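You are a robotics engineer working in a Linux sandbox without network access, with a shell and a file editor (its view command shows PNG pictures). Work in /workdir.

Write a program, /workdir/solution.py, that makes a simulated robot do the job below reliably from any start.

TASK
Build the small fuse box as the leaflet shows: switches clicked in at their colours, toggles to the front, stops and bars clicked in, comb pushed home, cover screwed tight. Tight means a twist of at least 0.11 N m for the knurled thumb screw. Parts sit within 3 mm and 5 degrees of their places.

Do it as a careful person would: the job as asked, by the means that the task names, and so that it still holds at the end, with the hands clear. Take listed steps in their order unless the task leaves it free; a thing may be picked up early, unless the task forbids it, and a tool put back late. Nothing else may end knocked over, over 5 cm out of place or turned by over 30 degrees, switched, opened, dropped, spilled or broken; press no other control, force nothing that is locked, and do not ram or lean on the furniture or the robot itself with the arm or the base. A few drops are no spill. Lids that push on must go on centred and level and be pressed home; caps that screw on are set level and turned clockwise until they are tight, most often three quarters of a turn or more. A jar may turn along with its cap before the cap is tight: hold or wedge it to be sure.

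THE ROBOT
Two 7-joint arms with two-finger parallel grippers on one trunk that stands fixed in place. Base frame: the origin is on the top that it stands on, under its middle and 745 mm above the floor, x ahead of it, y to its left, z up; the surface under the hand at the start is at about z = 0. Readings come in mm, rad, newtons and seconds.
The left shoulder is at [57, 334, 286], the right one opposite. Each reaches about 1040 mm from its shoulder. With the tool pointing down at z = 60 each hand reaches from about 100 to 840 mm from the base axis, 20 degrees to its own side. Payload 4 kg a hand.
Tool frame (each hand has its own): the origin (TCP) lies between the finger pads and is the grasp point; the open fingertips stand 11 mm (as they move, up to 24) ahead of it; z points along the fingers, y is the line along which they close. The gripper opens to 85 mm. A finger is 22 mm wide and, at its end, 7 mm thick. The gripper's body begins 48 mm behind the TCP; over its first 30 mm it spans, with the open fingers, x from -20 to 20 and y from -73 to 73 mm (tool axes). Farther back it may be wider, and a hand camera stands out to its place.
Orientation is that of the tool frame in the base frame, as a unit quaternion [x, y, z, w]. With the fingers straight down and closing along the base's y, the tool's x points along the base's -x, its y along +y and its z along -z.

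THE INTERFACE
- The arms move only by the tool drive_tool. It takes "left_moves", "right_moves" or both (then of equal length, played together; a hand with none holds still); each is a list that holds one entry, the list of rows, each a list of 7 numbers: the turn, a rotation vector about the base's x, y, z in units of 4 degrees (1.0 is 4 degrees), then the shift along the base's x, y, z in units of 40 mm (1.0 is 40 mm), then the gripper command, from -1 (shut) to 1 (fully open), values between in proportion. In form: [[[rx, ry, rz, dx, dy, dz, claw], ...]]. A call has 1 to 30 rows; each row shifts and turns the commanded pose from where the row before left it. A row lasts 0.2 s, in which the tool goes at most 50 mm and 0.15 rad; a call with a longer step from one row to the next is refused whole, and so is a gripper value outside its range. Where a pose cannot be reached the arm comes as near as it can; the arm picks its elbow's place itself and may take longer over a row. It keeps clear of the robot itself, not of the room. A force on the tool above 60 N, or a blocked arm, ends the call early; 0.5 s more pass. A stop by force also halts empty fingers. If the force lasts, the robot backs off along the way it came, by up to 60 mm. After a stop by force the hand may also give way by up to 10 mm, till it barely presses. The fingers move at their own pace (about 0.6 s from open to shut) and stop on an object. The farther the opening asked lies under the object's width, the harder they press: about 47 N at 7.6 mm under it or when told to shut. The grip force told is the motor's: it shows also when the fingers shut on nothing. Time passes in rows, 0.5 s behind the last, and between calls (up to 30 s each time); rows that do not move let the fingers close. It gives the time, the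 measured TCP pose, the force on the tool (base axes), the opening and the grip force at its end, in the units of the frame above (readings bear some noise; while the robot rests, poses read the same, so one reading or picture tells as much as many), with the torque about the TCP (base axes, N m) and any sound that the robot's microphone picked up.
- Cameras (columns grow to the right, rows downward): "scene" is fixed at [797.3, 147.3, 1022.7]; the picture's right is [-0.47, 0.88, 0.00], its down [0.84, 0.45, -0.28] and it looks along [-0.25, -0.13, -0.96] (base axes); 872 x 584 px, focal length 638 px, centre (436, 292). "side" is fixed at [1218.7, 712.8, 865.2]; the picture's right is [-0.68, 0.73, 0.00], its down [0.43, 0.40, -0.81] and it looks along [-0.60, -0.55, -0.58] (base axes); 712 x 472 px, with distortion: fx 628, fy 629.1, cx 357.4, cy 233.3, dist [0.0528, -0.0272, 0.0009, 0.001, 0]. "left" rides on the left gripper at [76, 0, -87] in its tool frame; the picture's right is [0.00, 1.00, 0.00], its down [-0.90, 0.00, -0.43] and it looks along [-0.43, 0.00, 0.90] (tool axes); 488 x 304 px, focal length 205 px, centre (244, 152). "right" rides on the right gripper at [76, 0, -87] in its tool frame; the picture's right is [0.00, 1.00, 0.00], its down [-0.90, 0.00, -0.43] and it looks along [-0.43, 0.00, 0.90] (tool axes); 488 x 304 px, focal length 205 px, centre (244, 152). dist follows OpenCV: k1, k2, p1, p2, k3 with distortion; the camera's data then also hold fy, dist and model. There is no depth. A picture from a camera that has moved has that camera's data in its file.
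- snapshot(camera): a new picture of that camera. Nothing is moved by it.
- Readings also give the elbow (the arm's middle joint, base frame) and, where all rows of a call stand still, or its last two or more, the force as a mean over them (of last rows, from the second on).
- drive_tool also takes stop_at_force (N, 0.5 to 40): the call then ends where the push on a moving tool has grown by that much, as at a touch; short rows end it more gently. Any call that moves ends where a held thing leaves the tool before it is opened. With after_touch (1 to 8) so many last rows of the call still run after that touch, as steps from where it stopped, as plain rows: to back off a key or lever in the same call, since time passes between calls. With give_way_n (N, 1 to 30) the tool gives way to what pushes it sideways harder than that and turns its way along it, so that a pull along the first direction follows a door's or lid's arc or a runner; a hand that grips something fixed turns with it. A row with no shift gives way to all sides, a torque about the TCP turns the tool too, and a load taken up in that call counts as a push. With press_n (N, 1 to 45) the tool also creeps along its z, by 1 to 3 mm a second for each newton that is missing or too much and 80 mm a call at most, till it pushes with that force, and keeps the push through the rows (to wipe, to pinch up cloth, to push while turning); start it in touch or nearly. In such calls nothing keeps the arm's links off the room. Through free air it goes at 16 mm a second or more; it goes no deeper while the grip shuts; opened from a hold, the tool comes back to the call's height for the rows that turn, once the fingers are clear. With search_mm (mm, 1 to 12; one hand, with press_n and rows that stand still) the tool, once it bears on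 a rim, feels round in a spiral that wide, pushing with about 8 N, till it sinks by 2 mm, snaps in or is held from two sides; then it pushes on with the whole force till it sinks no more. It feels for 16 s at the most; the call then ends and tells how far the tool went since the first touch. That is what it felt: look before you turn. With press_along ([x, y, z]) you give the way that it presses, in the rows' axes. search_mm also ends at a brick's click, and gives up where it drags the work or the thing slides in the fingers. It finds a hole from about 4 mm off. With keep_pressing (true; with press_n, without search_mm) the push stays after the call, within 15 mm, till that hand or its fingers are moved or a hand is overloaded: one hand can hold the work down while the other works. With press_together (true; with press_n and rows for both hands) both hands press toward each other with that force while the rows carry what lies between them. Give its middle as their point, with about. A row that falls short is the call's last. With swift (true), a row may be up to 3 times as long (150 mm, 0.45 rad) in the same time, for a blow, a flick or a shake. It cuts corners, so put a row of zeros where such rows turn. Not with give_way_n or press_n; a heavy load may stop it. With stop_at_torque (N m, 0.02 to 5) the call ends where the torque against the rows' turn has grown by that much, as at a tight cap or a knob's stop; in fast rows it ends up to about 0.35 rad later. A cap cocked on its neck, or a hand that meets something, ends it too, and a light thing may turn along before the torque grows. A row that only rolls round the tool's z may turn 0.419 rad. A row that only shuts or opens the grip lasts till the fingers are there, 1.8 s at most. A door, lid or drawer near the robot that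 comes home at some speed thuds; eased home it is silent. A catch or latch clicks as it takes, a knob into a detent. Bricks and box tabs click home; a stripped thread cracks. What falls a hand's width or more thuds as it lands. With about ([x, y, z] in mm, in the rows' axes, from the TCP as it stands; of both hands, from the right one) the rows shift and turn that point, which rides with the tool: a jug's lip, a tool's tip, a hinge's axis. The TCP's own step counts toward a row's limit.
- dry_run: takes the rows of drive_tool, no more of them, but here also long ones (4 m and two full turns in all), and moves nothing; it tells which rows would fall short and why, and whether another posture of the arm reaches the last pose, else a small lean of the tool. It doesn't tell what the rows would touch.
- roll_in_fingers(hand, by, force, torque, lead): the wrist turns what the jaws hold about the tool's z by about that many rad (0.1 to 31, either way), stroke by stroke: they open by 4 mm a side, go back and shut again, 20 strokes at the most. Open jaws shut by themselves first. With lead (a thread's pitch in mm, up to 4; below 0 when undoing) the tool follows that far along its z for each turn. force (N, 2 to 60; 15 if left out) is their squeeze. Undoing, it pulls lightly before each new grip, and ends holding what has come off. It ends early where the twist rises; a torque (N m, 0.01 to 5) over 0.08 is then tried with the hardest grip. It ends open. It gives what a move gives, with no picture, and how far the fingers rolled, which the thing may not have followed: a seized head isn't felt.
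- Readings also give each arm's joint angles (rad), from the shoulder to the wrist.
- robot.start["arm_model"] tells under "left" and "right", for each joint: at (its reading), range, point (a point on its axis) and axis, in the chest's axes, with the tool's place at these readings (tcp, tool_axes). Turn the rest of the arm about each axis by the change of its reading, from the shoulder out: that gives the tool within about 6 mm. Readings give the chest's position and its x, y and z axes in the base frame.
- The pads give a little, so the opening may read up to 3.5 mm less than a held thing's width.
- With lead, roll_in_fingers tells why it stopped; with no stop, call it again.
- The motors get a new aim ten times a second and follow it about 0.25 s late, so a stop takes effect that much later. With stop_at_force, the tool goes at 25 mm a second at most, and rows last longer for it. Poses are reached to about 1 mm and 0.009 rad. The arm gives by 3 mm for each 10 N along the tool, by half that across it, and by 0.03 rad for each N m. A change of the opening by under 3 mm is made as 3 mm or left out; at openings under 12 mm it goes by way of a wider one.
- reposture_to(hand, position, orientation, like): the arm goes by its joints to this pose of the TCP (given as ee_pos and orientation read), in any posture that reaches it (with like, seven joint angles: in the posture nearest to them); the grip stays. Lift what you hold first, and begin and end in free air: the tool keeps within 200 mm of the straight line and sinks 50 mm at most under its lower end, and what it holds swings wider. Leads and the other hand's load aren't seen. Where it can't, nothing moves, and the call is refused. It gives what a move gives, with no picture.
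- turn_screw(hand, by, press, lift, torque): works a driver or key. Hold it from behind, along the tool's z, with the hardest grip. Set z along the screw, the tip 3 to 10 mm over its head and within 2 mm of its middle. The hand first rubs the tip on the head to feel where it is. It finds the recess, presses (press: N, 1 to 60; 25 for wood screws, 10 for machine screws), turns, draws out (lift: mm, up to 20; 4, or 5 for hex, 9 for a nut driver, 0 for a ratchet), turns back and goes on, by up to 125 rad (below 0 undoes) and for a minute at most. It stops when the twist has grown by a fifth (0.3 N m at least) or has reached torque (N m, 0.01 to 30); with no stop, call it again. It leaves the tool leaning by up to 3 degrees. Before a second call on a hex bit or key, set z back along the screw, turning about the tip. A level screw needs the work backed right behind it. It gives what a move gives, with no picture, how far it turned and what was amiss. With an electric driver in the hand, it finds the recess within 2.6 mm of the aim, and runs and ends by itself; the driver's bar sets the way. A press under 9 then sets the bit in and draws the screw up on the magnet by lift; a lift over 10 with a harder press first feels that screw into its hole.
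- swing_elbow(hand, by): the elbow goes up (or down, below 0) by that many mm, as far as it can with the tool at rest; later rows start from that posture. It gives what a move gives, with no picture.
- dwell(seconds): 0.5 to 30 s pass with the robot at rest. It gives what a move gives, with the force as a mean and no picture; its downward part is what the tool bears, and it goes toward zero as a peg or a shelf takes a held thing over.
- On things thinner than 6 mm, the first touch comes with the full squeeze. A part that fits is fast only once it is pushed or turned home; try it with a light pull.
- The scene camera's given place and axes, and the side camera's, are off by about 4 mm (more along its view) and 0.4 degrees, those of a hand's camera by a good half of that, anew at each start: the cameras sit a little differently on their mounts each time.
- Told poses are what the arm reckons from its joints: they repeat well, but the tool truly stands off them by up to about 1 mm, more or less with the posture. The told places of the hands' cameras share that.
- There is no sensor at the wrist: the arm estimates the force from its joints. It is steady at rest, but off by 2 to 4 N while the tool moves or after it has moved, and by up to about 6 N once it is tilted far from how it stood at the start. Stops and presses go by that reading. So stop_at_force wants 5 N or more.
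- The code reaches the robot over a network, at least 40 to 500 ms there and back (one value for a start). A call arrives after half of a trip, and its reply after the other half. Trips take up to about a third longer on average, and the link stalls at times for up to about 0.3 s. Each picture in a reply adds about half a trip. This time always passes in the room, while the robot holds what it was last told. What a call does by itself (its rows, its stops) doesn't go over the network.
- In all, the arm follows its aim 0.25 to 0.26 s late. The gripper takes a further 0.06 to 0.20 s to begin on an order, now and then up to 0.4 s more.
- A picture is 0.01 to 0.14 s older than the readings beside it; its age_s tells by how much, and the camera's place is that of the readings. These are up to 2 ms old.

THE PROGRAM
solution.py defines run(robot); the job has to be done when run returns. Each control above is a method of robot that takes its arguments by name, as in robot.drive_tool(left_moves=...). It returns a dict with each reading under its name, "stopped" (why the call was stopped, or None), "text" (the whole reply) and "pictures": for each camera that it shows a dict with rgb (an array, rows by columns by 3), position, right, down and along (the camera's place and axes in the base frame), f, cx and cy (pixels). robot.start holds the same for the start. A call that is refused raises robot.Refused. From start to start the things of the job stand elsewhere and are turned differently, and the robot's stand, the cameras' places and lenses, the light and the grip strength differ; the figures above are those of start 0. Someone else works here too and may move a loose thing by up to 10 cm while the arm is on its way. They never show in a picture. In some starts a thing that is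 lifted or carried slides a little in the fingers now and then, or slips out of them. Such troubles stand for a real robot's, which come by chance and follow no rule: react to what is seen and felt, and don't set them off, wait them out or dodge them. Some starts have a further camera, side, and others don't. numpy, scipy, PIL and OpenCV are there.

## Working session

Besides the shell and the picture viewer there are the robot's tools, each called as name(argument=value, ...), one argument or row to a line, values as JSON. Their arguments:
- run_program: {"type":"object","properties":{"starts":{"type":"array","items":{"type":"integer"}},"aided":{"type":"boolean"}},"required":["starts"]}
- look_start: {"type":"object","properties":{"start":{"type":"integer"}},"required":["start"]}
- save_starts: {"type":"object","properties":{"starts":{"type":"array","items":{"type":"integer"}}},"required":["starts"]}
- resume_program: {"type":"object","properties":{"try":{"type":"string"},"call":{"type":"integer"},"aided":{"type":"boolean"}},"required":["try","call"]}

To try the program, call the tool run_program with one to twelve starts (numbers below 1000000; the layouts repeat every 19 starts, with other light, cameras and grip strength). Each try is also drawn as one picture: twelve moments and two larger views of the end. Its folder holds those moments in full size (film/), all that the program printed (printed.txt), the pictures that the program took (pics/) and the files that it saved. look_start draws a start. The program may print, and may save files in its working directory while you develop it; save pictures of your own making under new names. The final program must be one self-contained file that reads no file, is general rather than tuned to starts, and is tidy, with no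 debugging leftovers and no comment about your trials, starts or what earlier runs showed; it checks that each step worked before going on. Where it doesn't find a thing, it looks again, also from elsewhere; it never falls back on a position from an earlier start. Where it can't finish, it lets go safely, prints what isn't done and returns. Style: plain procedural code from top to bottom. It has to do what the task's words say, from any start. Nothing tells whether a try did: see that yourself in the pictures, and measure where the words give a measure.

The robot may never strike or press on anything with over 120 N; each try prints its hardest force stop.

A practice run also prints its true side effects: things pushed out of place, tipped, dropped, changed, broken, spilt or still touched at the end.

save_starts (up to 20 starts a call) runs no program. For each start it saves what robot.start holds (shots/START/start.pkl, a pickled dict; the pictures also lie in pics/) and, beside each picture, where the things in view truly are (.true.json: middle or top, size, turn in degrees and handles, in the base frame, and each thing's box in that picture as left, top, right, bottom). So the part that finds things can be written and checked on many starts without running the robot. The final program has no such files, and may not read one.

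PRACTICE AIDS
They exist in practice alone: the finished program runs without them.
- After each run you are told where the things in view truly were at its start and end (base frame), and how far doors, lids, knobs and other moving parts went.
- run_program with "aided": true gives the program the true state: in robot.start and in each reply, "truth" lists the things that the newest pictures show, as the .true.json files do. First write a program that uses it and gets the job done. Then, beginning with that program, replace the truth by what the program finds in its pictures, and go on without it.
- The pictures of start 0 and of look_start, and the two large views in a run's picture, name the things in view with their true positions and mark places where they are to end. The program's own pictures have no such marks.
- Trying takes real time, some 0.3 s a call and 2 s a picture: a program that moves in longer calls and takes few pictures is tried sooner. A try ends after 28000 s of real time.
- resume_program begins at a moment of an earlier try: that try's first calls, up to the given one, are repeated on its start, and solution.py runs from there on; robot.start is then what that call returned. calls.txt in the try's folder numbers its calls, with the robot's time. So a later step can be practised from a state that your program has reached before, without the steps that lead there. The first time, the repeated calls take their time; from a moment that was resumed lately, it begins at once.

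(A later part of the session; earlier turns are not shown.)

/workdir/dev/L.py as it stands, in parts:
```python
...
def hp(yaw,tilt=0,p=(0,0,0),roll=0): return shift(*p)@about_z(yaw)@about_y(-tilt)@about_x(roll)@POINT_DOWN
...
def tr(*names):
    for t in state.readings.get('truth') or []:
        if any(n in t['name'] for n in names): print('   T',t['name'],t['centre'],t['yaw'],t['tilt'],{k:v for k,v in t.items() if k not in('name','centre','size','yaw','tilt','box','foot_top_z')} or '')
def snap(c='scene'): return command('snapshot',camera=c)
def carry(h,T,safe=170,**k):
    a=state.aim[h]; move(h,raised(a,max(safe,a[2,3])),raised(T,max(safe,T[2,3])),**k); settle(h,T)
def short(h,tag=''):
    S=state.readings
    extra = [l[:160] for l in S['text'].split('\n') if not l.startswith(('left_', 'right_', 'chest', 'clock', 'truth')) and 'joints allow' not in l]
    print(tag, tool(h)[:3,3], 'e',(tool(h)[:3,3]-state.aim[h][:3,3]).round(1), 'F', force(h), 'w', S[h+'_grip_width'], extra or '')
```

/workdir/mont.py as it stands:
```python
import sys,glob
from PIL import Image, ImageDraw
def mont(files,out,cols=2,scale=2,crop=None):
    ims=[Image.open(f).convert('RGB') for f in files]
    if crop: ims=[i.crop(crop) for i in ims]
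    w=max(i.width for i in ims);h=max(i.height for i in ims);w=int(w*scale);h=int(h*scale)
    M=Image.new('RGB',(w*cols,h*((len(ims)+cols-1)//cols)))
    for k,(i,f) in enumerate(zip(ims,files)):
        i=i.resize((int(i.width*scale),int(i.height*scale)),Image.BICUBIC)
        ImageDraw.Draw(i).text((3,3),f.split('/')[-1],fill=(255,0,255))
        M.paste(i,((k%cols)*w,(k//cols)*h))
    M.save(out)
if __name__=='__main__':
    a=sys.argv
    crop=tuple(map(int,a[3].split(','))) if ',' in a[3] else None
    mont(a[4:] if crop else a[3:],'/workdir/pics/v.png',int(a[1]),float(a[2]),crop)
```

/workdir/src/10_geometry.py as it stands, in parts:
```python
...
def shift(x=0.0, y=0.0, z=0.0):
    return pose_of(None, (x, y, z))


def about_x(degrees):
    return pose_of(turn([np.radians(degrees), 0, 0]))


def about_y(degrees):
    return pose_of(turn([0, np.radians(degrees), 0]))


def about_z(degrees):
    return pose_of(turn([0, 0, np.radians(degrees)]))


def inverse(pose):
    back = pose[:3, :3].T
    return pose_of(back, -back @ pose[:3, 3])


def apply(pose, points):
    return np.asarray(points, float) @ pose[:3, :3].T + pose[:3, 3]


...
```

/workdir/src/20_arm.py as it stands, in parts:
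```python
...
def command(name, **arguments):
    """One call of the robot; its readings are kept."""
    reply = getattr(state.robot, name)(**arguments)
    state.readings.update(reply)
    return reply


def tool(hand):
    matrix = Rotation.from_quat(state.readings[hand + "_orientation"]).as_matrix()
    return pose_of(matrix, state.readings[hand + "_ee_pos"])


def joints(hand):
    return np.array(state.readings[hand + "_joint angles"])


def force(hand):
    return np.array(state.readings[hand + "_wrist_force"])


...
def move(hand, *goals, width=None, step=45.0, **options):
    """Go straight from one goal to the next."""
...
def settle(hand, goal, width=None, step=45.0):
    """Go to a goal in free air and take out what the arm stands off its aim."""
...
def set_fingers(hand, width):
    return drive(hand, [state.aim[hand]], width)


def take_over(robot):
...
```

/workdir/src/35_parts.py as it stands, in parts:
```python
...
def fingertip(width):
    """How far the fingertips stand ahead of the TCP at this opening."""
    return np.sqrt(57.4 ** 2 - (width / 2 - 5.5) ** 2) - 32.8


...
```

```bash
cd /workdir; cat runs/012_start15/printed.txt | head -12; tail -3 runs/012_start15/calls.txt | cut -c1-200
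```

```text
sw0 [ 0.1 -0.7 -2.3][ 0. -1.  3.] [ 0.4 -0.8 -2.3][-2.  1. 10.] [ 0.8 -1.  -2.1][-3.  2. 18.] [ 1.  -1.3 -2.1][-0.  3. 24.] [ 1.1 -1.5 -2.3][-4.  5. 32.] [ 1.1 -1.6 -2.5][-1.  3. 39.] [ 1.1 -1.7 -2.7][-2.  4. 45.] [ 0.9 -2.2 -4.5][-4.  6. 49.] [ 0.9 -2.2 -4.6][-4.  4. 55.] [] aim [ -3.97   5.77 -45.  ] T [-0.08, 0.68, -0.11] j [ 0.73  0.89 -0.32  1.21  0.28  1.06  0.51]
   rest [-78.14   3.71  22.03] ([443.0, -60.0, 46.0], 90.0)
slide [ 438.5 -132.7  102.9] e [0.  0.1 1.4] F [ 0.6  1.  -1.9] w 44.7 
sw1 [ 0.  -0.7 -1. ][0. 0. 4.] [ 0.3 -1.1 -1.2][-1.  2. 12.] [ 0.5 -1.1 -1.2][-2.  3. 19.] [ 0.7 -1.  -1.6][-4.  4. 27.] [ 0.7 -0.2 -2.7][-4.  5. 34.] ['heard: snap'] aim [ -1.93   2.32 -25.  ] T [0.09, 0.59, -0.01] j [ 0.66  0.83 -0.35  1.32  0.3   1.03  0.51]
   rest [-36.59   3.81  23.9 ] ([443.0, -61.0, 46.0], 90.0)
sw2 [ 0.4 -0.1 -1.4][-1.  2.  4.] [ 0.4 -0.2 -1.5][-2.  2. 12.] [ 0.5 -0.2 -1.7][-2.  4. 20.] [ 1.   0.2 -2.7][-2.  4. 24.] ['heard: snap'] aim [ -1.35   2.1  -20.  ] T [-0.1, 0.63, -0.04] j [ 0.59  0.79 -0.38  1.42  0.32  0.99  0.53]
   rest [-9.29  3.72 23.92] ([443.0, -61.0, 46.0], 90.0)
sw3 [ 1.5 -1.4 -1.3][4. 2. 1.] [ 1.9 -1.5 -1.5][1. 3. 9.] [ 2.3 -1.4 -1.6][ 0.  4. 16.] [ 2.4 -1.1 -2.4][-1.  4. 24.] ['heard: snap'] aim [  1.4    2.07 -20.  ] T [-0.35, 0.59, 0.07] j [ 0.56  0.78 -0.39  1.46  0.32  0.97  0.54]
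   rest [ 7.61  4.09 24.11] ([443.0, -61.0, 46.0], 90.0)
sw4 [ 0.6  0.3 -1.3][-1.  1.  2.] [ 0.8  0.3 -1.4][-3.  3. 11.] [ 1.   0.2 -1.5][-4.  4. 19.] [ 1.1  0.6 -2.3][-4.  3. 25.] ['heard: snap'] aim [ -2.03   2.12 -20.  ] T [-0.13, 0.63, -0.13] j [ 0.53  0.75 -0.39  1.51  0.32  0.94  0.56]
   rest [25.61  3.9  24.22] ([443.0, -61.0, 46.0], 90.0)
sw5 [ 0.5 -0.9 -1. ][-2.  2.  4.] [ 0.8 -1.  -1.2][-4.  2. 12.] [ 0.9 -0.8 -2.1][-4.  4. 21.] ['heard: snap'] aim [ -1.47   0.97 -15.  ] T [-0.2, 0.34, 0.03] j [ 0.48  0.73 -0.42  1.55  0.35  0.93  0.56]
227 338.9 s snapshot
228 343.3 s drive_tool
229 343.8 s snapshot
```

```bash
cd /workdir; ls runs/012_start15/pics | tail -12; python3 mont.py 2 2 runs/012_start15/pics/227_left.png $(ls runs/012_start15/pics/*_left.png | tail -4 | head -3)
```

```text
231_left.json
231_left.png
235_scene.json
235_scene.png
250_left.json
250_left.png
256_scene.json
256_scene.png
259_left.json
259_left.png
261_scene.json
261_scene.pngTraceback (most recent call last):
  File "/workdir/mont.py", line 16, in <module>
    mont(a[4:] if crop else a[3:],'/workdir/pics/v.png',int(a[1]),float(a[2]),crop)
    ~~~~^^^^^^^^^^^^^^^^^^^^^^^^^^^^^^^^^^^^^^^^^^^^^^^^^^^^^^^^^^^^^^^^^^^^^^^^^^^
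  File "/workdir/mont.py", line 4, in mont
    ims=[Image.open(f).convert('RGB') for f in files]
         ~~~~~~~~~~^^^
    fp = builtins.open(filename, "rb")
FileNotFoundError: [Errno 2] No such file or directory: 'runs/012_start15/pics/227_left.png'
```

View /workdir/pics/v.png

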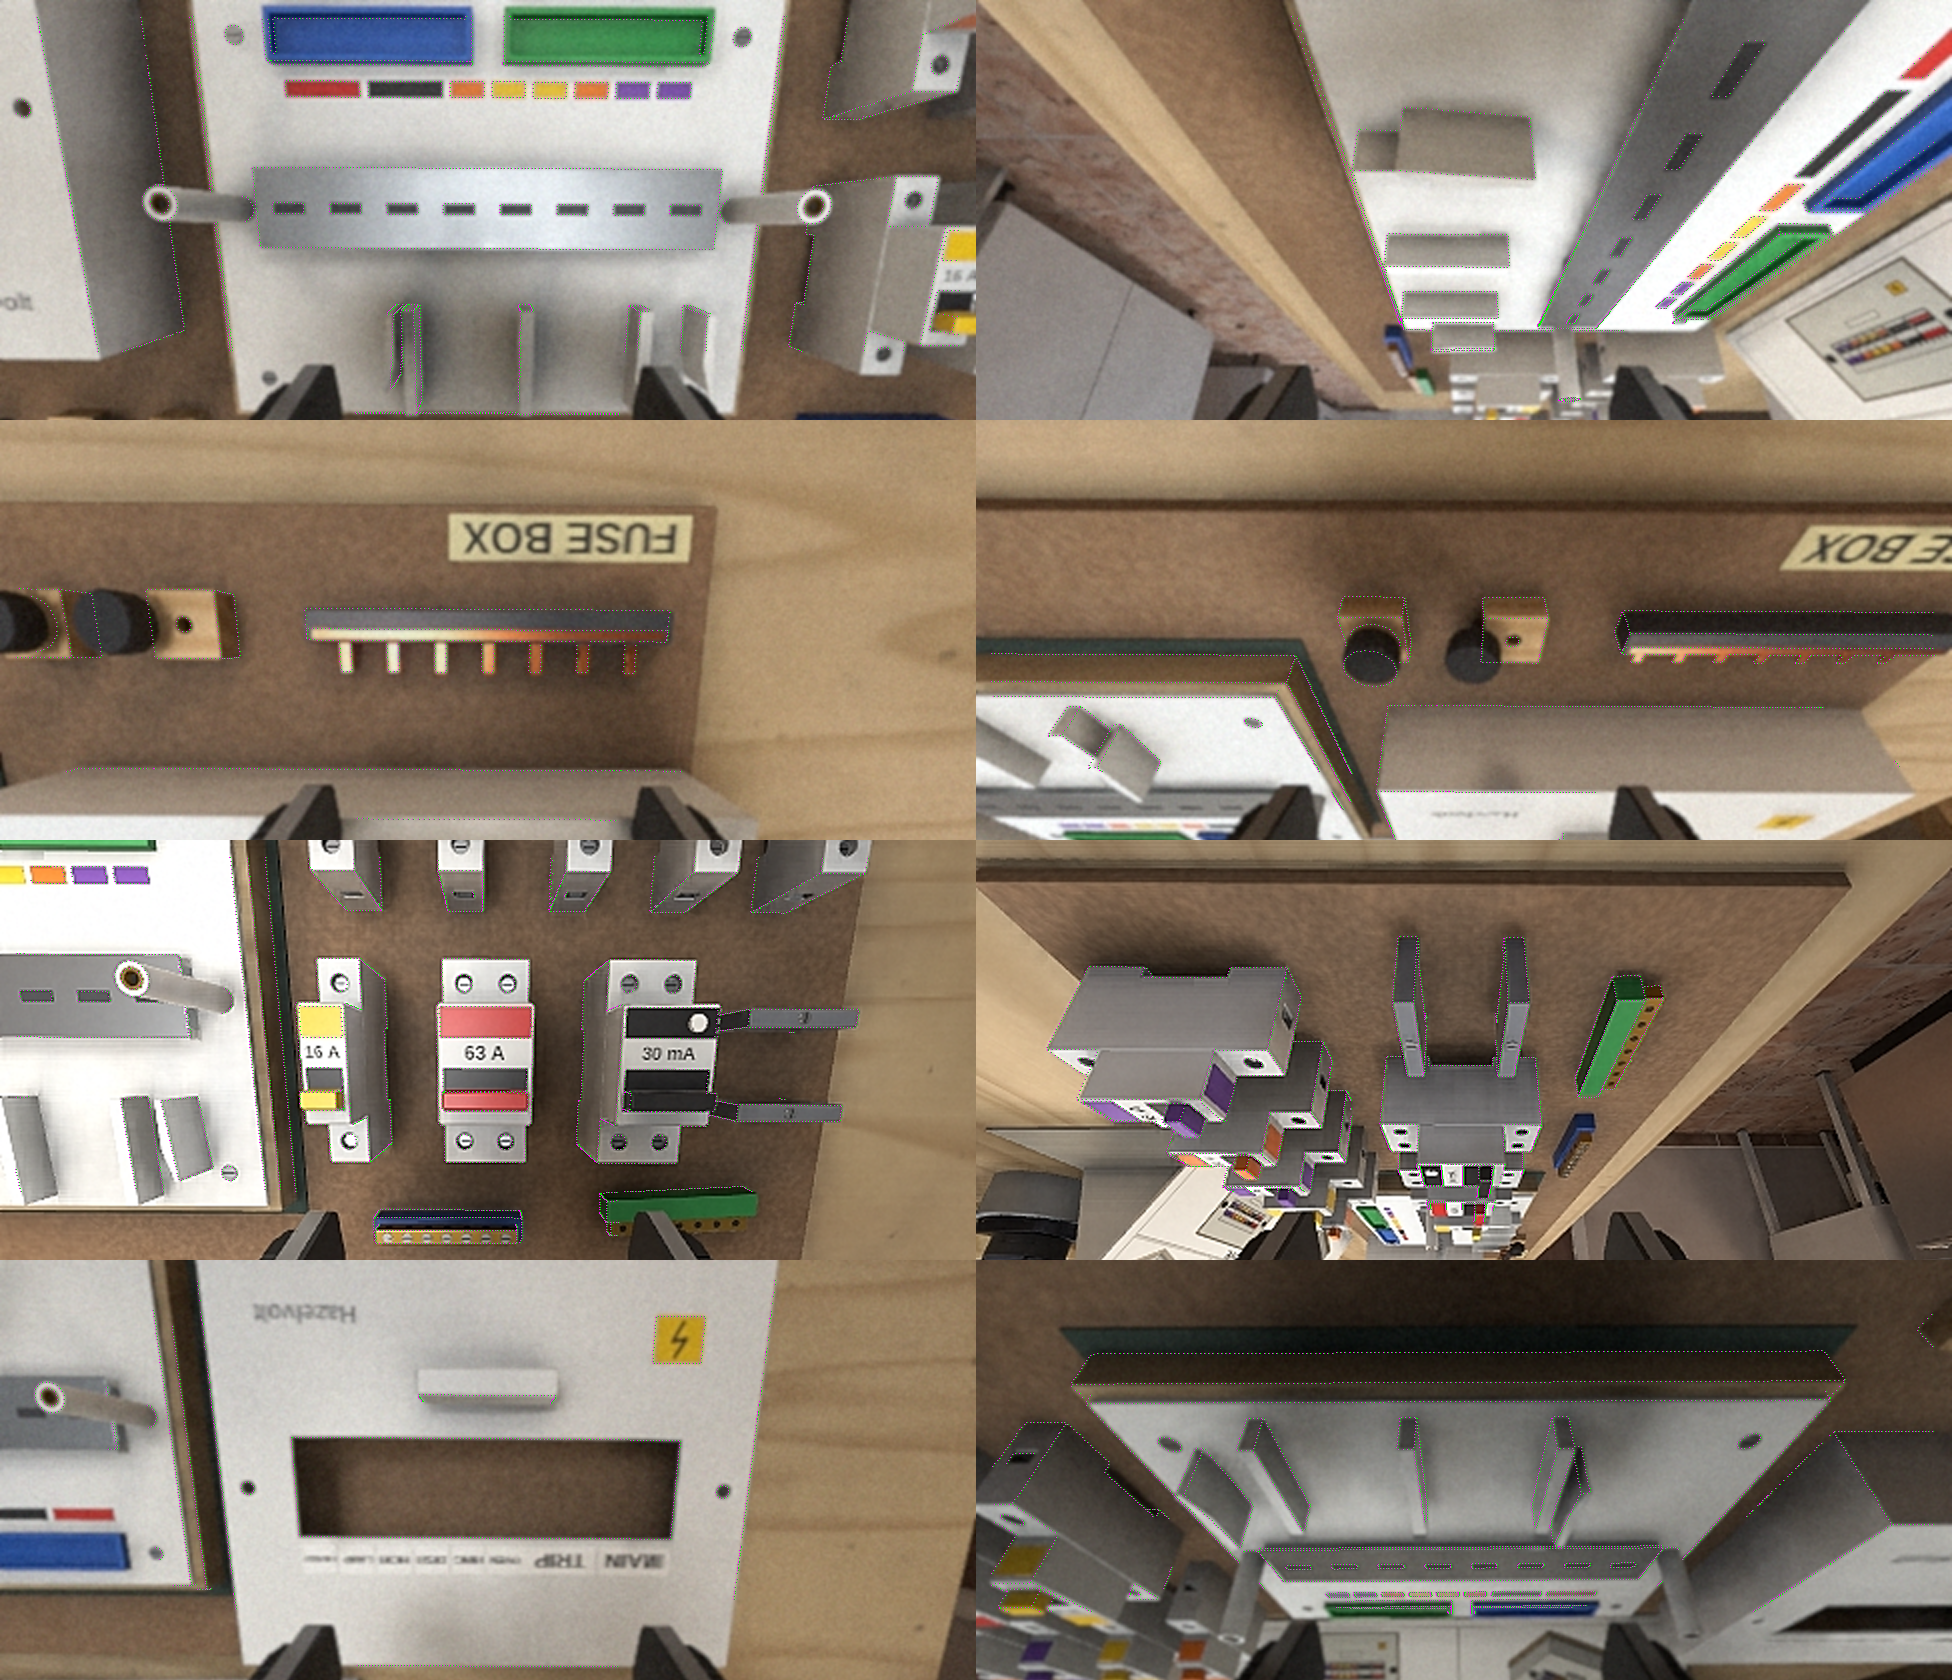

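```bash
cd /workdir; python3 mont.py 2 1.6 $(ls runs/012_start15/pics/*_left.png | tail -4)
```

```text
(no output)
```

View /workdir/pics/v.png

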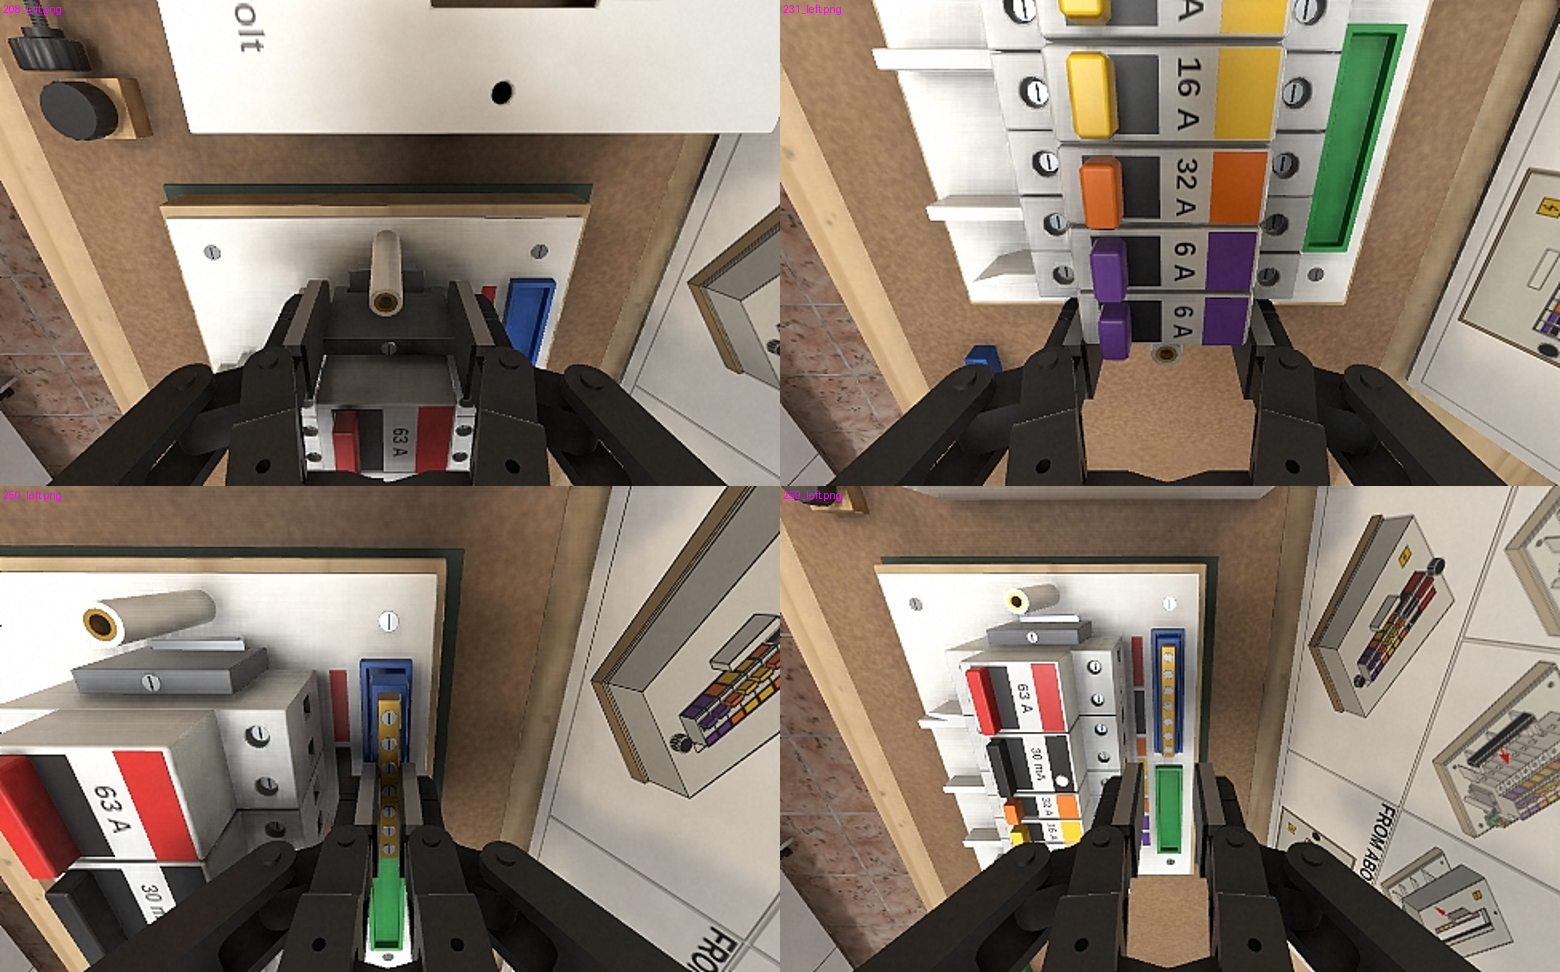

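```bash
cd /workdir
cat >> dev/L.py <<'EOF'
def xpush(h,way,most=50,fb=0.25,tag='',n=12,back=True):
    start=state.aim[h]; f0=force(h); way=np.array(way,float); log=[]
    for i in range(n):
        f=force(h)-f0; along=-f@way; side=f+along*way
        move(h,shift(*(way*5+fb*side))@state.aim[h])
        f=force(h)-f0
        log.append(f'{(tool(h)[:3,3]-start[:3,3]).round(1)}{f.round()}')
        heard=[l for l in state.readings['text'].split('\n') if 'heard' in l or 'stopped' in l]
        if heard or -f@way>most: break
    print(tag,' '.join(log),heard,'aim',state.aim[h][:3,3]-start[:3,3],'T',state.readings[h+'_ft_torque'])
    if back: move(h,tool(h))
EOF
cat > solution.py <<'EOF'
import sys; sys.path.insert(0, '/workdir/dev')
from L import *
import pickle
def run(robot):
    if 'arm_model' not in robot.start: robot.start['arm_model']=pickle.load(open('/workdir/shots/15/start.pkl','rb'))['arm_model']
    take_over(robot)
    h='left'
    B=shift(443,-61,11)@about_z(90)
    P=shift(546,280,16)@about_z(93)@about_x(90)@shift(0,0,-11)
    G=shift(0,2.5,7.6)@about_z(-90)@about_y(-38)@POINT_DOWN@shift(0,0,-fingertip(80))
    print((P@G).round(2))
    carry(h,shift(0,0,40)@P@G,width=85,safe=200); short(h,'above')
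    settle(h,P@G); set_fingers(h,0); short(h,'grip'); snap(h)
    U=shift(520,250,9.5)@about_z(90)
    move(h,shift(0,0,30)@P@G,shift(0,0,30)@U@G); snap(h); settle(h,U@G); short(h,'down'); set_fingers(h,85); move(h,shift(0,0,60)@U@G); snap(); tr('earth bar')
    G=shift(0,0,13+24.5)@POINT_DOWN; P=shift(520,250,9)@about_z(90)
    carry(h,shift(0,0,40)@P@G,width=25)
    settle(h,P@G); set_fingers(h,0); short(h,'grip')
    S=B@shift(POCKET_X,POCKET_Y,PLATE_TOP)
    carry(h,shift(0,0,9)@S@G,safe=190); snap(h)
    move(h,shift(0,0,5)@S@G)
    xpush(h,(0,0,-1),tag=f'bar'); print('   rest',apply(inverse(B),(tool(h)@inverse(G))[:3,3]))
    set_fingers(h,20); move(h,shift(0,0,120)@S@G); move(h,hp(0,0,(450,300,250)))
    h='right'
    P=shift(554.6,-395,9)@about_z(90); G=shift(0,-6,8+24.5)@about_z(180)@POINT_DOWN
    carry(h,shift(0,0,50)@P@G,width=25); snap(h)
    settle(h,P@G); set_fingers(h,0); short(h,'grip')
    S=B@shift(COMB_X,-58,RIB_TOP)
    carry(h,shift(0,0,12)@S@G,safe=170); snap(h)
    settle(h,shift(0,0,0.5)@S@G); short(h,'laid'); set_fingers(h,18); move(h,shift(0,0,70)@S@G); snap(h); snap(); tr('comb','base')
    T=B@shift(COMB_X,-58-11.5-16,RIB_TOP+2.5+24.5)@about_z(-90)@POINT_DOWN
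    move(h,shift(0,0,70)@T,width=0); settle(h,T); snap(h)
    move(h,shift(-22,0,0)@T,step=5); short(h,'slid'); snap(h)
    xpush(h,(-1,0,0),tag='comb',n=8); snap(h); snap(); tr('comb','base')
    move(h,shift(10,0,0)@state.aim[h]); move(h,shift(0,0,100)@state.aim[h]); snap(h)
EOF
```

```text
(no output)
```

resume_program(
  try="012_start15",
  call=229,
  aided=true,
)

```text
start 15: the program ran to its end; ended at 469 s after 86 calls; force stops 0; side effects: none; picture: runs/013_start15/film.png
truly, at the start (base frame, mm): fuse box base middle [443.0, -60.0, 46.0], turned 90.0 degrees; busbar comb middle [554.0, -395.0, 16.0], turned 90.0 degrees; fuse box cover middle [407.0, -350.0, 43.0], turned 90.0 degrees; main switch middle [467.0, 175.0, 46.0], turned 90.0 degrees; earth trip middle [467.0, 243.0, 46.0], turned 90.0 degrees; orange breaker middle [350.0, 115.0, 46.0], turned 90.0 degrees; yellow breaker middle [350.0, 165.0, 46.0], turned 90.0 degrees; yellow breaker middle [467.0, 115.0, 46.0], turned 90.0 degrees; orange breaker middle [350.0, 265.0, 46.0], turned 90.0 degrees; purple breaker middle [350.0, 215.0, 46.0], turned 90.0 degrees; purple breaker middle [350.0, 315.0, 46.0], turned 90.0 degrees; rail end stop middle [446.0, 315.0, 26.0], turned 180.0 degrees; rail end stop middle [488.0, 315.0, 26.0], turned 180.0 degrees; neutral bar middle [555.0, 155.0, 20.0], turned 90.0 degrees; earth bar middle [546.0, 280.0, 16.0], turned 93.0 degrees; knurled thumb screw middle [560.0, -270.0, 22.0], turned 148.0 degrees
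truly, at the end (base frame, mm): fuse box base middle [409.0, -62.0, 46.0], turned 95.0 degrees; busbar comb middle [445.0, -32.0, 56.0], turned 95.0 degrees; fuse box cover middle [407.0, -350.0, 43.0], turned 90.0 degrees; main switch middle [410.0, -134.0, 72.0], turned 95.0 degrees; earth trip middle [407.0, -98.0, 72.0], turned 95.0 degrees; orange breaker middle [405.0, -72.0, 72.0], turned 95.0 degrees; yellow breaker middle [402.0, -36.0, 72.0], turned 95.0 degrees; yellow breaker middle [403.0, -54.0, 72.0], turned 95.0 degrees; orange breaker middle [400.0, -18.0, 72.0], turned 95.0 degrees; purple breaker middle [399.0, 0.0, 72.0], turned 95.0 degrees; purple breaker middle [397.0, 18.0, 72.0], turned 94.0 degrees; rail end stop middle [412.0, -157.0, 52.0], turned -85.0 degrees; rail end stop middle [396.0, 32.0, 52.0], turned -85.0 degrees; neutral bar middle [338.0, -118.0, 44.0], turned 95.0 degrees; earth bar middle [547.0, 280.0, 16.0], turned 94.0 degrees; knurled thumb screw middle [572.0, -258.0, 20.0], turned -180.0 degrees
[[ -0.61  -0.05  -0.79 552.89]
 [ -0.03   1.    -0.04 280.36]
 [  0.79   0.    -0.62  26.55]
 [  0.     0.     0.     1.  ]]
above [537.1 276.7 162.3] e [0. 0. 0.] F [-1.3 -1.   1.8] w 85.3 ['left hand out of reach, approached as far as the arm can: row 1 (row 1: joint 6 at its end (1 is at the shoulder); short by 28.0 mm and 0.052 rad)']
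grip [545.2 277.8 119.8] e [-0.1  0.  -0.4] F [-1.2 -0.3  2.4] w 0.0 
down [508.8 250.   34.3] e [-0.7  0.   6.9] F [-13.2   5.   45.2] w 0.0 
   T earth bar [546.0, 280.0, 16.0] 93.0 90 
grip [520.3 250.2  46.6] e [0.3 0.2 0.1] F [-1.6  0.3  0.2] w 0.0 
bar [ 0.2  0.1 -5.5][-0.  1. -1.] [ -0.1   1.  -10.4][-1.  1.  1.] [ -0.7   1.  -15.7][-1.  1. -1.] [ -0.7   0.8 -18.3][-2.  0.  2.] [ -0.7   0.8 -18.3][-3.  4. 14.] [ -0.8   0.8 -18.4][-4.  4. 23.] [ -0.8   0.8 -18.4][-5.  4. 32.] [ -0.9   0.9 -18.4][-4.  5. 42.] [ -0.9   0.9 -18.4][-6.  6. 51.] [] aim [ -4.57   5.43 -45.  ] T [0.33, 0.42, -0.02]
   rest [51.63 76.54  8.6 ]
grip [ 559.9 -394.9   40.6] e [-0.7  0.1 -0.9] F [-0.6  0.7  0.1] w 11.9 
laid [506.5 -34.3  80.6] e [-0.5 -0.3 -0.4] F [-0.3  0.5 -0.2] w 11.9 
   T fuse box base [444.0, -61.0, 46.0] 90.0 0 
   T busbar comb [501.0, -35.0, 56.0] 90.0 0 
slid [506.  -34.   75.3] e [-0.5  0.   0.3] F [ 1.2 -0.1 -0.4] w 0.0 
comb [-1.8  0.   0.6][6. 1. 0.] [-7.4  0.6  0.7][4. 0. 0.] [-13.4   0.2   1.1][ 2.  1. -1.] [-18.2   0.6   0.8][3. 0. 1.] [-22.6   0.5   0.8][ 4.  0. -0.] [-28.    0.7   1. ][ 3. -0.  1.] [-32.6   1.    1.1][ 4.  0. -1.] [-38.9   2.1   1.1][1. 2. 0.] [] aim [-40.     0.65   0.  ] T [0.42, -0.1, -0.1]
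   T fuse box base [409.0, -62.0, 46.0] 95.0 0 
   T busbar comb [445.0, -32.0, 56.0] 95.0 0
```

```bash
cd /workdir; ls runs | tail -3; python3 mont.py 2 1.6 $(ls runs/013_start15/pics/*_right.png | tail -6); python3 - <<'EOF'
import pickle,numpy as np
s=pickle.load(open('/workdir/shots/15/start.pkl','rb'))
for h in('left','right'):
    m=s['arm_model'][h]
    print(h,np.round(m['range'],2).tolist())
    print(np.round(m['point']).tolist(),m['tcp'])
EOF
```

```text
011_start15
012_start15
013_start15
left [[-3.05, 3.05], [-2.2, 2.2], [-3.05, 3.05], [0.03, 2.53], [-3.05, 3.05], [-2.04, 2.04], [-3.05, 3.05]]
[[60.0, 330.0, -128.0], [58.0, 335.0, 0.0], [135.0, 364.0, 194.0], [211.0, 382.0, 389.0], [394.0, 285.0, 360.0], [488.0, 239.0, 345.0], [488.0, 239.0, 177.0]] [488.1, 239.1, 35.1]
right [[-3.05, 3.05], [-2.2, 2.2], [-3.05, 3.05], [0.03, 2.53], [-3.05, 3.05], [-2.04, 2.04], [-3.05, 3.05]]
[[60.0, -330.0, -128.0], [60.0, -335.0, 0.0], [139.0, -337.0, 195.0], [214.0, -327.0, 392.0], [364.0, -192.0, 339.0], [442.0, -126.0, 312.0], [442.0, -126.0, 145.0]] [442.4, -125.6, 2.7]
```

View /workdir/pics/v.png

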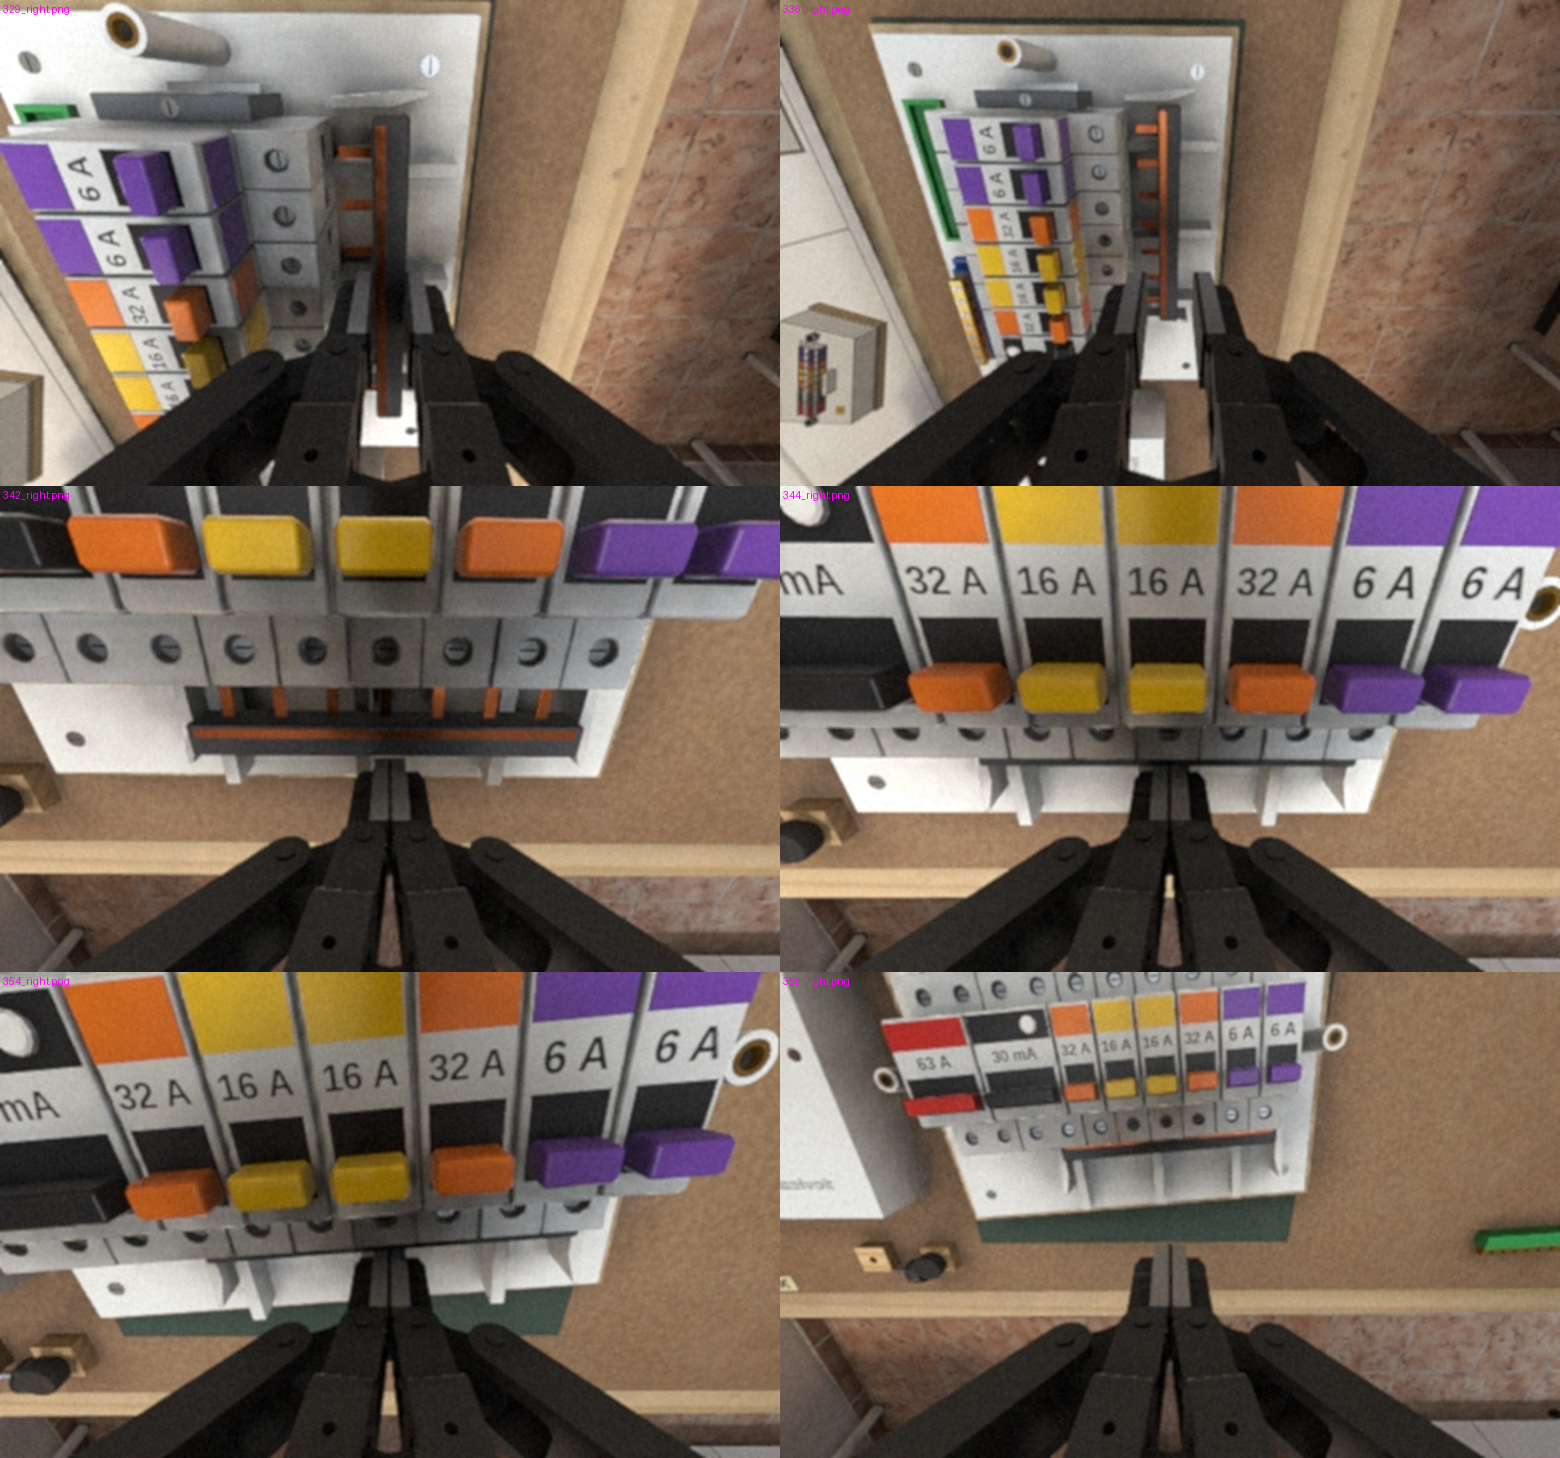

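```bash
cd /workdir
grep -n "" runs/013_start15/calls.txt | tail -32 | cut -c1-120; ls runs/013_start15/pics | tail -20
```

```text
284:284 431.9 s drive_tool
285:285 433.0 s drive_tool
286:286 434.2 s drive_tool
287:287 434.7 s snapshot
288:288 436.0 s drive_tool
289:289 437.2 s drive_tool
290:290 438.4 s drive_tool
291:291 439.8 s drive_tool
292:292 441.2 s drive_tool
293:293 441.6 s snapshot
294:294 442.3 s snapshot
295:295 445.9 s drive_tool
296:296 447.3 s drive_tool
297:297 448.4 s drive_tool
298:298 449.6 s drive_tool
299:299 450.1 s snapshot
300:300 452.3 s drive_tool
301:301 452.7 s snapshot
302:302 454.1 s drive_tool
303:303 455.3 s drive_tool
304:304 456.5 s drive_tool
305:305 457.7 s drive_tool
306:306 459.0 s drive_tool
307:307 460.1 s drive_tool
308:308 461.3 s drive_tool
309:309 462.5 s drive_tool
310:310 463.7 s drive_tool
311:311 464.2 s snapshot
312:312 464.8 s snapshot
313:313 466.2 s drive_tool
314:314 467.9 s drive_tool
315:315 468.4 s snapshot
300_left.json
300_left.png
320_right.json
320_right.png
329_right.json
329_right.png
336_right.json
336_right.png
337_scene.json
337_scene.png
342_right.json
342_right.png
344_right.json
344_right.png
354_right.json
354_right.png
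355_scene.json
355_scene.png
358_right.json
358_right.png
```

```bash
cd /workdir; cat > solution.py <<'EOF'
import sys; sys.path.insert(0, '/workdir/dev')
from L import *
import pickle
def both(dl,dr):
    rows={h+'_moves':[[[0,0,0,*map(float,np.array(d)/40),-1]]] for h,d in(('left',dl),('right',dr))}
    r=command('drive_tool',**rows)
    state.aim['left']=shift(*dl)@state.aim['left']; state.aim['right']=shift(*dr)@state.aim['right']
    return r
def run(robot):
    if 'arm_model' not in robot.start: robot.start['arm_model']=pickle.load(open('/workdir/shots/15/start.pkl','rb'))['arm_model']
    take_over(robot)
    B=shift(443.6,-61,11)@about_z(90)
    def corner(y,z,face): return B@shift(29.5,y,z)@about_z(-90*face+180)@about_y(-15)@POINT_DOWN@shift(11,0,-24.5)
    R=corner(-74,46,1); Lf=corner(50,53,-1)
    print(R.round(2),Lf.round(2),sep='\n')
    h='right'; move(h,shift(0,0,70)@R,width=0); settle(h,R); short(h,'R'); print(joints(h)); snap(h)
    h='left'; carry(h,shift(0,0,70)@Lf,width=0,safe=200); short(h,'L above'); settle(h,Lf); short(h,'L'); print(joints(h)); snap(h); snap()
    move('right',corner(-50,46,1),step=4); short('right','slid')
    for i in range(8):
        r=both((3,0,0),(-3,0,0)); short('left',f'L{i}'); short('right',f'R{i}')
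        if 'heard' in r['text'] or r['stopped']: break
    snap('right'); snap(); tr('comb','base')
    both((-3*i-6,0,0),(3*i+6,0,0))
    move('right',shift(20,0,100)@state.aim['right']); move('left',shift(-10,0,100)@state.aim['left']); move('left',hp(0,0,(450,300,250)))
    snap(); tr('comb','base')
    h='right'
    t=[t for t in state.readings['truth'] if t['name']=='fuse box base'][0]
    P=shift(407,-350,9)@about_z(90); G=shift(0,HANDLE_Y,52.5+24.5)@about_z(180)@POINT_DOWN
    carry(h,shift(0,0,50)@P@G,width=24,safe=180); snap(h)
    settle(h,P@G); set_fingers(h,0); short(h,'grip')
    move(h,shift(0,0,110)@P@G); short(h,'lifted'); snap(h); snap(); tr('cover')
    S=shift(*t['centre'][:2],11)@about_z(t['yaw'])@shift(0,0,PLATE_TOP)
    move(h,shift(0,0,90)@S@G); settle(h,shift(0,0,32)@S@G); snap(h)
    for z in (24,20,16,12,8,4,0,-4):
        move(h,shift(0,0,z)@S@G); short(h,f'z{z}')
        if force(h)[2]>10: break
    snap(h); snap(); tr('cover','base')
EOF
```

```text
(no output)
```

resume_program(
  try="013_start15",
  call=294,
  aided=true,
)

```text
start 15: the program ran to its end; ended at 522 s after 57 calls; force stops 0; side effects: none; picture: runs/014_start15/film.png
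truly, at the start (base frame, mm): fuse box base middle [443.0, -60.0, 46.0], turned 90.0 degrees; busbar comb middle [554.0, -395.0, 16.0], turned 90.0 degrees; fuse box cover middle [407.0, -350.0, 43.0], turned 90.0 degrees; main switch middle [467.0, 175.0, 46.0], turned 90.0 degrees; earth trip middle [467.0, 243.0, 46.0], turned 90.0 degrees; orange breaker middle [350.0, 115.0, 46.0], turned 90.0 degrees; yellow breaker middle [350.0, 165.0, 46.0], turned 90.0 degrees; yellow breaker middle [467.0, 115.0, 46.0], turned 90.0 degrees; orange breaker middle [350.0, 265.0, 46.0], turned 90.0 degrees; purple breaker middle [350.0, 215.0, 46.0], turned 90.0 degrees; purple breaker middle [350.0, 315.0, 46.0], turned 90.0 degrees; rail end stop middle [446.0, 315.0, 26.0], turned 180.0 degrees; rail end stop middle [488.0, 315.0, 26.0], turned 180.0 degrees; neutral bar middle [555.0, 155.0, 20.0], turned 90.0 degrees; earth bar middle [546.0, 280.0, 16.0], turned 93.0 degrees; knurled thumb screw middle [560.0, -270.0, 22.0], turned 148.0 degrees
truly, at the end (base frame, mm): fuse box base middle [444.0, -62.0, 46.0], turned 90.0 degrees; busbar comb middle [482.0, -36.0, 56.0], turned 90.0 degrees; fuse box cover middle [448.0, -348.0, 43.0], turned 88.0 degrees; main switch middle [439.0, -134.0, 72.0], turned 90.0 degrees; earth trip middle [439.0, -98.0, 72.0], turned 90.0 degrees; orange breaker middle [439.0, -71.0, 72.0], turned 90.0 degrees; yellow breaker middle [439.0, -35.0, 72.0], turned 90.0 degrees; yellow breaker middle [439.0, -53.0, 72.0], turned 90.0 degrees; orange breaker middle [439.0, -17.0, 72.0], turned 89.0 degrees; purple breaker middle [440.0, 1.0, 72.0], turned 90.0 degrees; purple breaker middle [440.0, 19.0, 72.0], turned 89.0 degrees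; rail end stop middle [439.0, -156.0, 52.0], turned -90.0 degrees; rail end stop middle [440.0, 33.0, 52.0], turned -91.0 degrees; neutral bar middle [368.0, -112.0, 44.0], turned 90.0 degrees; earth bar middle [547.0, 280.0, 16.0], turned 94.0 degrees; knurled thumb screw middle [572.0, -258.0, 20.0], turned -180.0 degrees
  1.   -0.21  1.05  0.04  1.33 -0.55]
L above [376.6 -31.9 154.5] e [-0.  -0.4 -0.3] F [0.1 1.  0. ] w 0.0 
L [376.6 -31.2  84.9] e [-0.   0.3  0.1] F [ 1.8  0.9 -0.5] w 0.0 
[ 0.95  0.61 -0.07  1.88  0.5   0.57  1.74]
slid [511.  -31.2  77.6] e [ 0.4  0.3 -0.2] F [ 1.8  0.4 -0.3] w 0.0 
L0 [378.8 -30.7  84.6] e [-0.8  0.8 -0.2] F [0.4 1.4 0.8] w 0.0 
R0 [510.6 -31.3  77.9] e [3.  0.2 0.1] F [ 5.3  0.9 -0.3] w 0.0 
L1 [380.5 -31.6  84.7] e [-2.1 -0.1 -0.1] F [-2.3 -0.1  1.9] w 0.0 
R1 [510.  -31.3  77.9] e [5.4 0.2 0.1] F [ 9.2  2.  -0.1] w 0.0 
L2 [380.7 -31.7  84.8] e [-4.9 -0.2 -0. ] F [-6.2  0.9  2.2] w 0.0 
R2 [509.7 -31.6  78.3] e [ 8.1 -0.1  0.5] F [12.   2.5 -0.1] w 0.0 
L3 [380.9 -31.7  84.9] e [-7.7 -0.2  0.1] F [-11.4   2.3   4.1] w 0.0 
R3 [509.7 -31.6  78.7] e [11.1 -0.1  0.9] F [16.7  3.6  0. ] w 0.0 
L4 [381.  -31.7  85.2] e [-10.6  -0.2   0.4] F [-17.    1.7   5.3] w 0.0 
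R4 [509.5 -31.8  78.9] e [13.9 -0.3  1.1] F [21.8  4.2  0.2] w 0.0 
L5 [381.1 -31.8  85.2] e [-13.5  -0.3   0.4] F [-21.3   2.5   8.1] w 0.0 
R5 [509.3 -32.   79.1] e [16.7 -0.5  1.3] F [25.2  3.2  0.2] w 0.0 
L6 [381.2 -32.   85.3] e [-16.4  -0.5   0.5] F [-25.7   3.5   9.9] w 0.0 
R6 [509.  -32.7  79.3] e [19.4 -1.2  1.5] F [27.4  3.2 -0.4] w 0.0 
L7 [381.3 -32.1  85.4] e [-19.3  -0.6   0.6] F [-30.9   5.1  11.2] w 0.0 
R7 [508.8 -32.9  79.5] e [22.2 -1.4  1.7] F [28.6  1.1  0. ] w 0.0 
   T fuse box base [444.0, -62.0, 46.0] 90.0 0 
   T busbar comb [482.0, -36.0, 57.0] 90.0 0 
   T fuse box base [444.0, -62.0, 46.0] 90.0 0 
   T busbar comb [482.0, -36.0, 56.0] 90.0 0 
grip [ 446.  -350.    86.3] e [0.  0.  0.3] F [ 0.6  0.1 -0.1] w 11.9 
lifted [ 446.6 -350.1  197.4] e [0. 0. 0.] F [-0.1  0.  -0.7] w 0.0 ['stopped in row 3 (right hand): the held thing left the tool; the commanded pose is now the measured one']
   T fuse box cover [448.0, -348.0, 43.0] 88.0 0 
z24 [483.1 -62.2 133.7] e [ 0.1 -0.2 -0.1] F [-0.2  1.   0.5] w 0.0 
z20 [483.1 -61.6 129.8] e [0.1 0.4 0. ] F [0.1 0.7 0.5] w 0.0 
z16 [483.2 -61.6 125.8] e [0.2 0.4 0. ] F [-0.1  0.9  0.8] w 0.0 
z12 [483.5 -61.6 121.1] e [ 0.5  0.4 -0.7] F [0.7 0.5 0.6] w 0.0 
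z8 [483.2 -62.  118.1] e [0.2 0.  0.3] F [0.6 0.1 0.7] w 0.0 
z4 [483.6 -61.8 114. ] e [0.6 0.2 0.2] F [ 0.3 -0.1  1.1] w 0.0 
z0 [483.2 -61.2 109.8] e [0.2 0.8 0. ] F [ 0.3 -0.3  0.6] w 0.0 
z-4 [483.2 -61.9 106.1] e [0.2 0.1 0.3] F [ 0.6 -0.1  0.7] w 0.0 
   T fuse box base [444.0, -62.0, 46.0] 90.0 0 
   T fuse box cover [448.0, -348.0, 43.0] 88.0 0
```

```bash
cd /workdir; head -24 runs/014_start15/printed.txt
```

```text
[[  0.97  -0.    -0.26 534.57]
 [ -0.    -1.     0.   -31.5 ]
 [ -0.26   0.    -0.97  77.82]
 [  0.     0.     0.     1.  ]]
[[ -0.97   0.     0.26 376.63]
 [  0.     1.    -0.   -31.5 ]
 [ -0.26   0.    -0.97  84.82]
 [  0.     0.     0.     1.  ]]
R [535.1 -31.7  78.2] e [ 0.5 -0.2  0.4] F [ 0.8  0.6 -0.2] w 0.0 
[ 0.4   1.   -0.21  1.05  0.04  1.33 -0.55]
L above [376.6 -31.9 154.5] e [-0.  -0.4 -0.3] F [0.1 1.  0. ] w 0.0 
L [376.6 -31.2  84.9] e [-0.   0.3  0.1] F [ 1.8  0.9 -0.5] w 0.0 
[ 0.95  0.61 -0.07  1.88  0.5   0.57  1.74]
slid [511.  -31.2  77.6] e [ 0.4  0.3 -0.2] F [ 1.8  0.4 -0.3] w 0.0 
L0 [378.8 -30.7  84.6] e [-0.8  0.8 -0.2] F [0.4 1.4 0.8] w 0.0 
R0 [510.6 -31.3  77.9] e [3.  0.2 0.1] F [ 5.3  0.9 -0.3] w 0.0 
L1 [380.5 -31.6  84.7] e [-2.1 -0.1 -0.1] F [-2.3 -0.1  1.9] w 0.0 
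R1 [510.  -31.3  77.9] e [5.4 0.2 0.1] F [ 9.2  2.  -0.1] w 0.0 
L2 [380.7 -31.7  84.8] e [-4.9 -0.2 -0. ] F [-6.2  0.9  2.2] w 0.0 
R2 [509.7 -31.6  78.3] e [ 8.1 -0.1  0.5] F [12.   2.5 -0.1] w 0.0 
L3 [380.9 -31.7  84.9] e [-7.7 -0.2  0.1] F [-11.4   2.3   4.1] w 0.0 
R3 [509.7 -31.6  78.7] e [11.1 -0.1  0.9] F [16.7  3.6  0. ] w 0.0 
L4 [381.  -31.7  85.2] e [-10.6  -0.2   0.4] F [-17.    1.7   5.3] w 0.0 
R4 [509.5 -31.8  78.9] e [13.9 -0.3  1.1] F [21.8  4.2  0.2] w 0.0 
```

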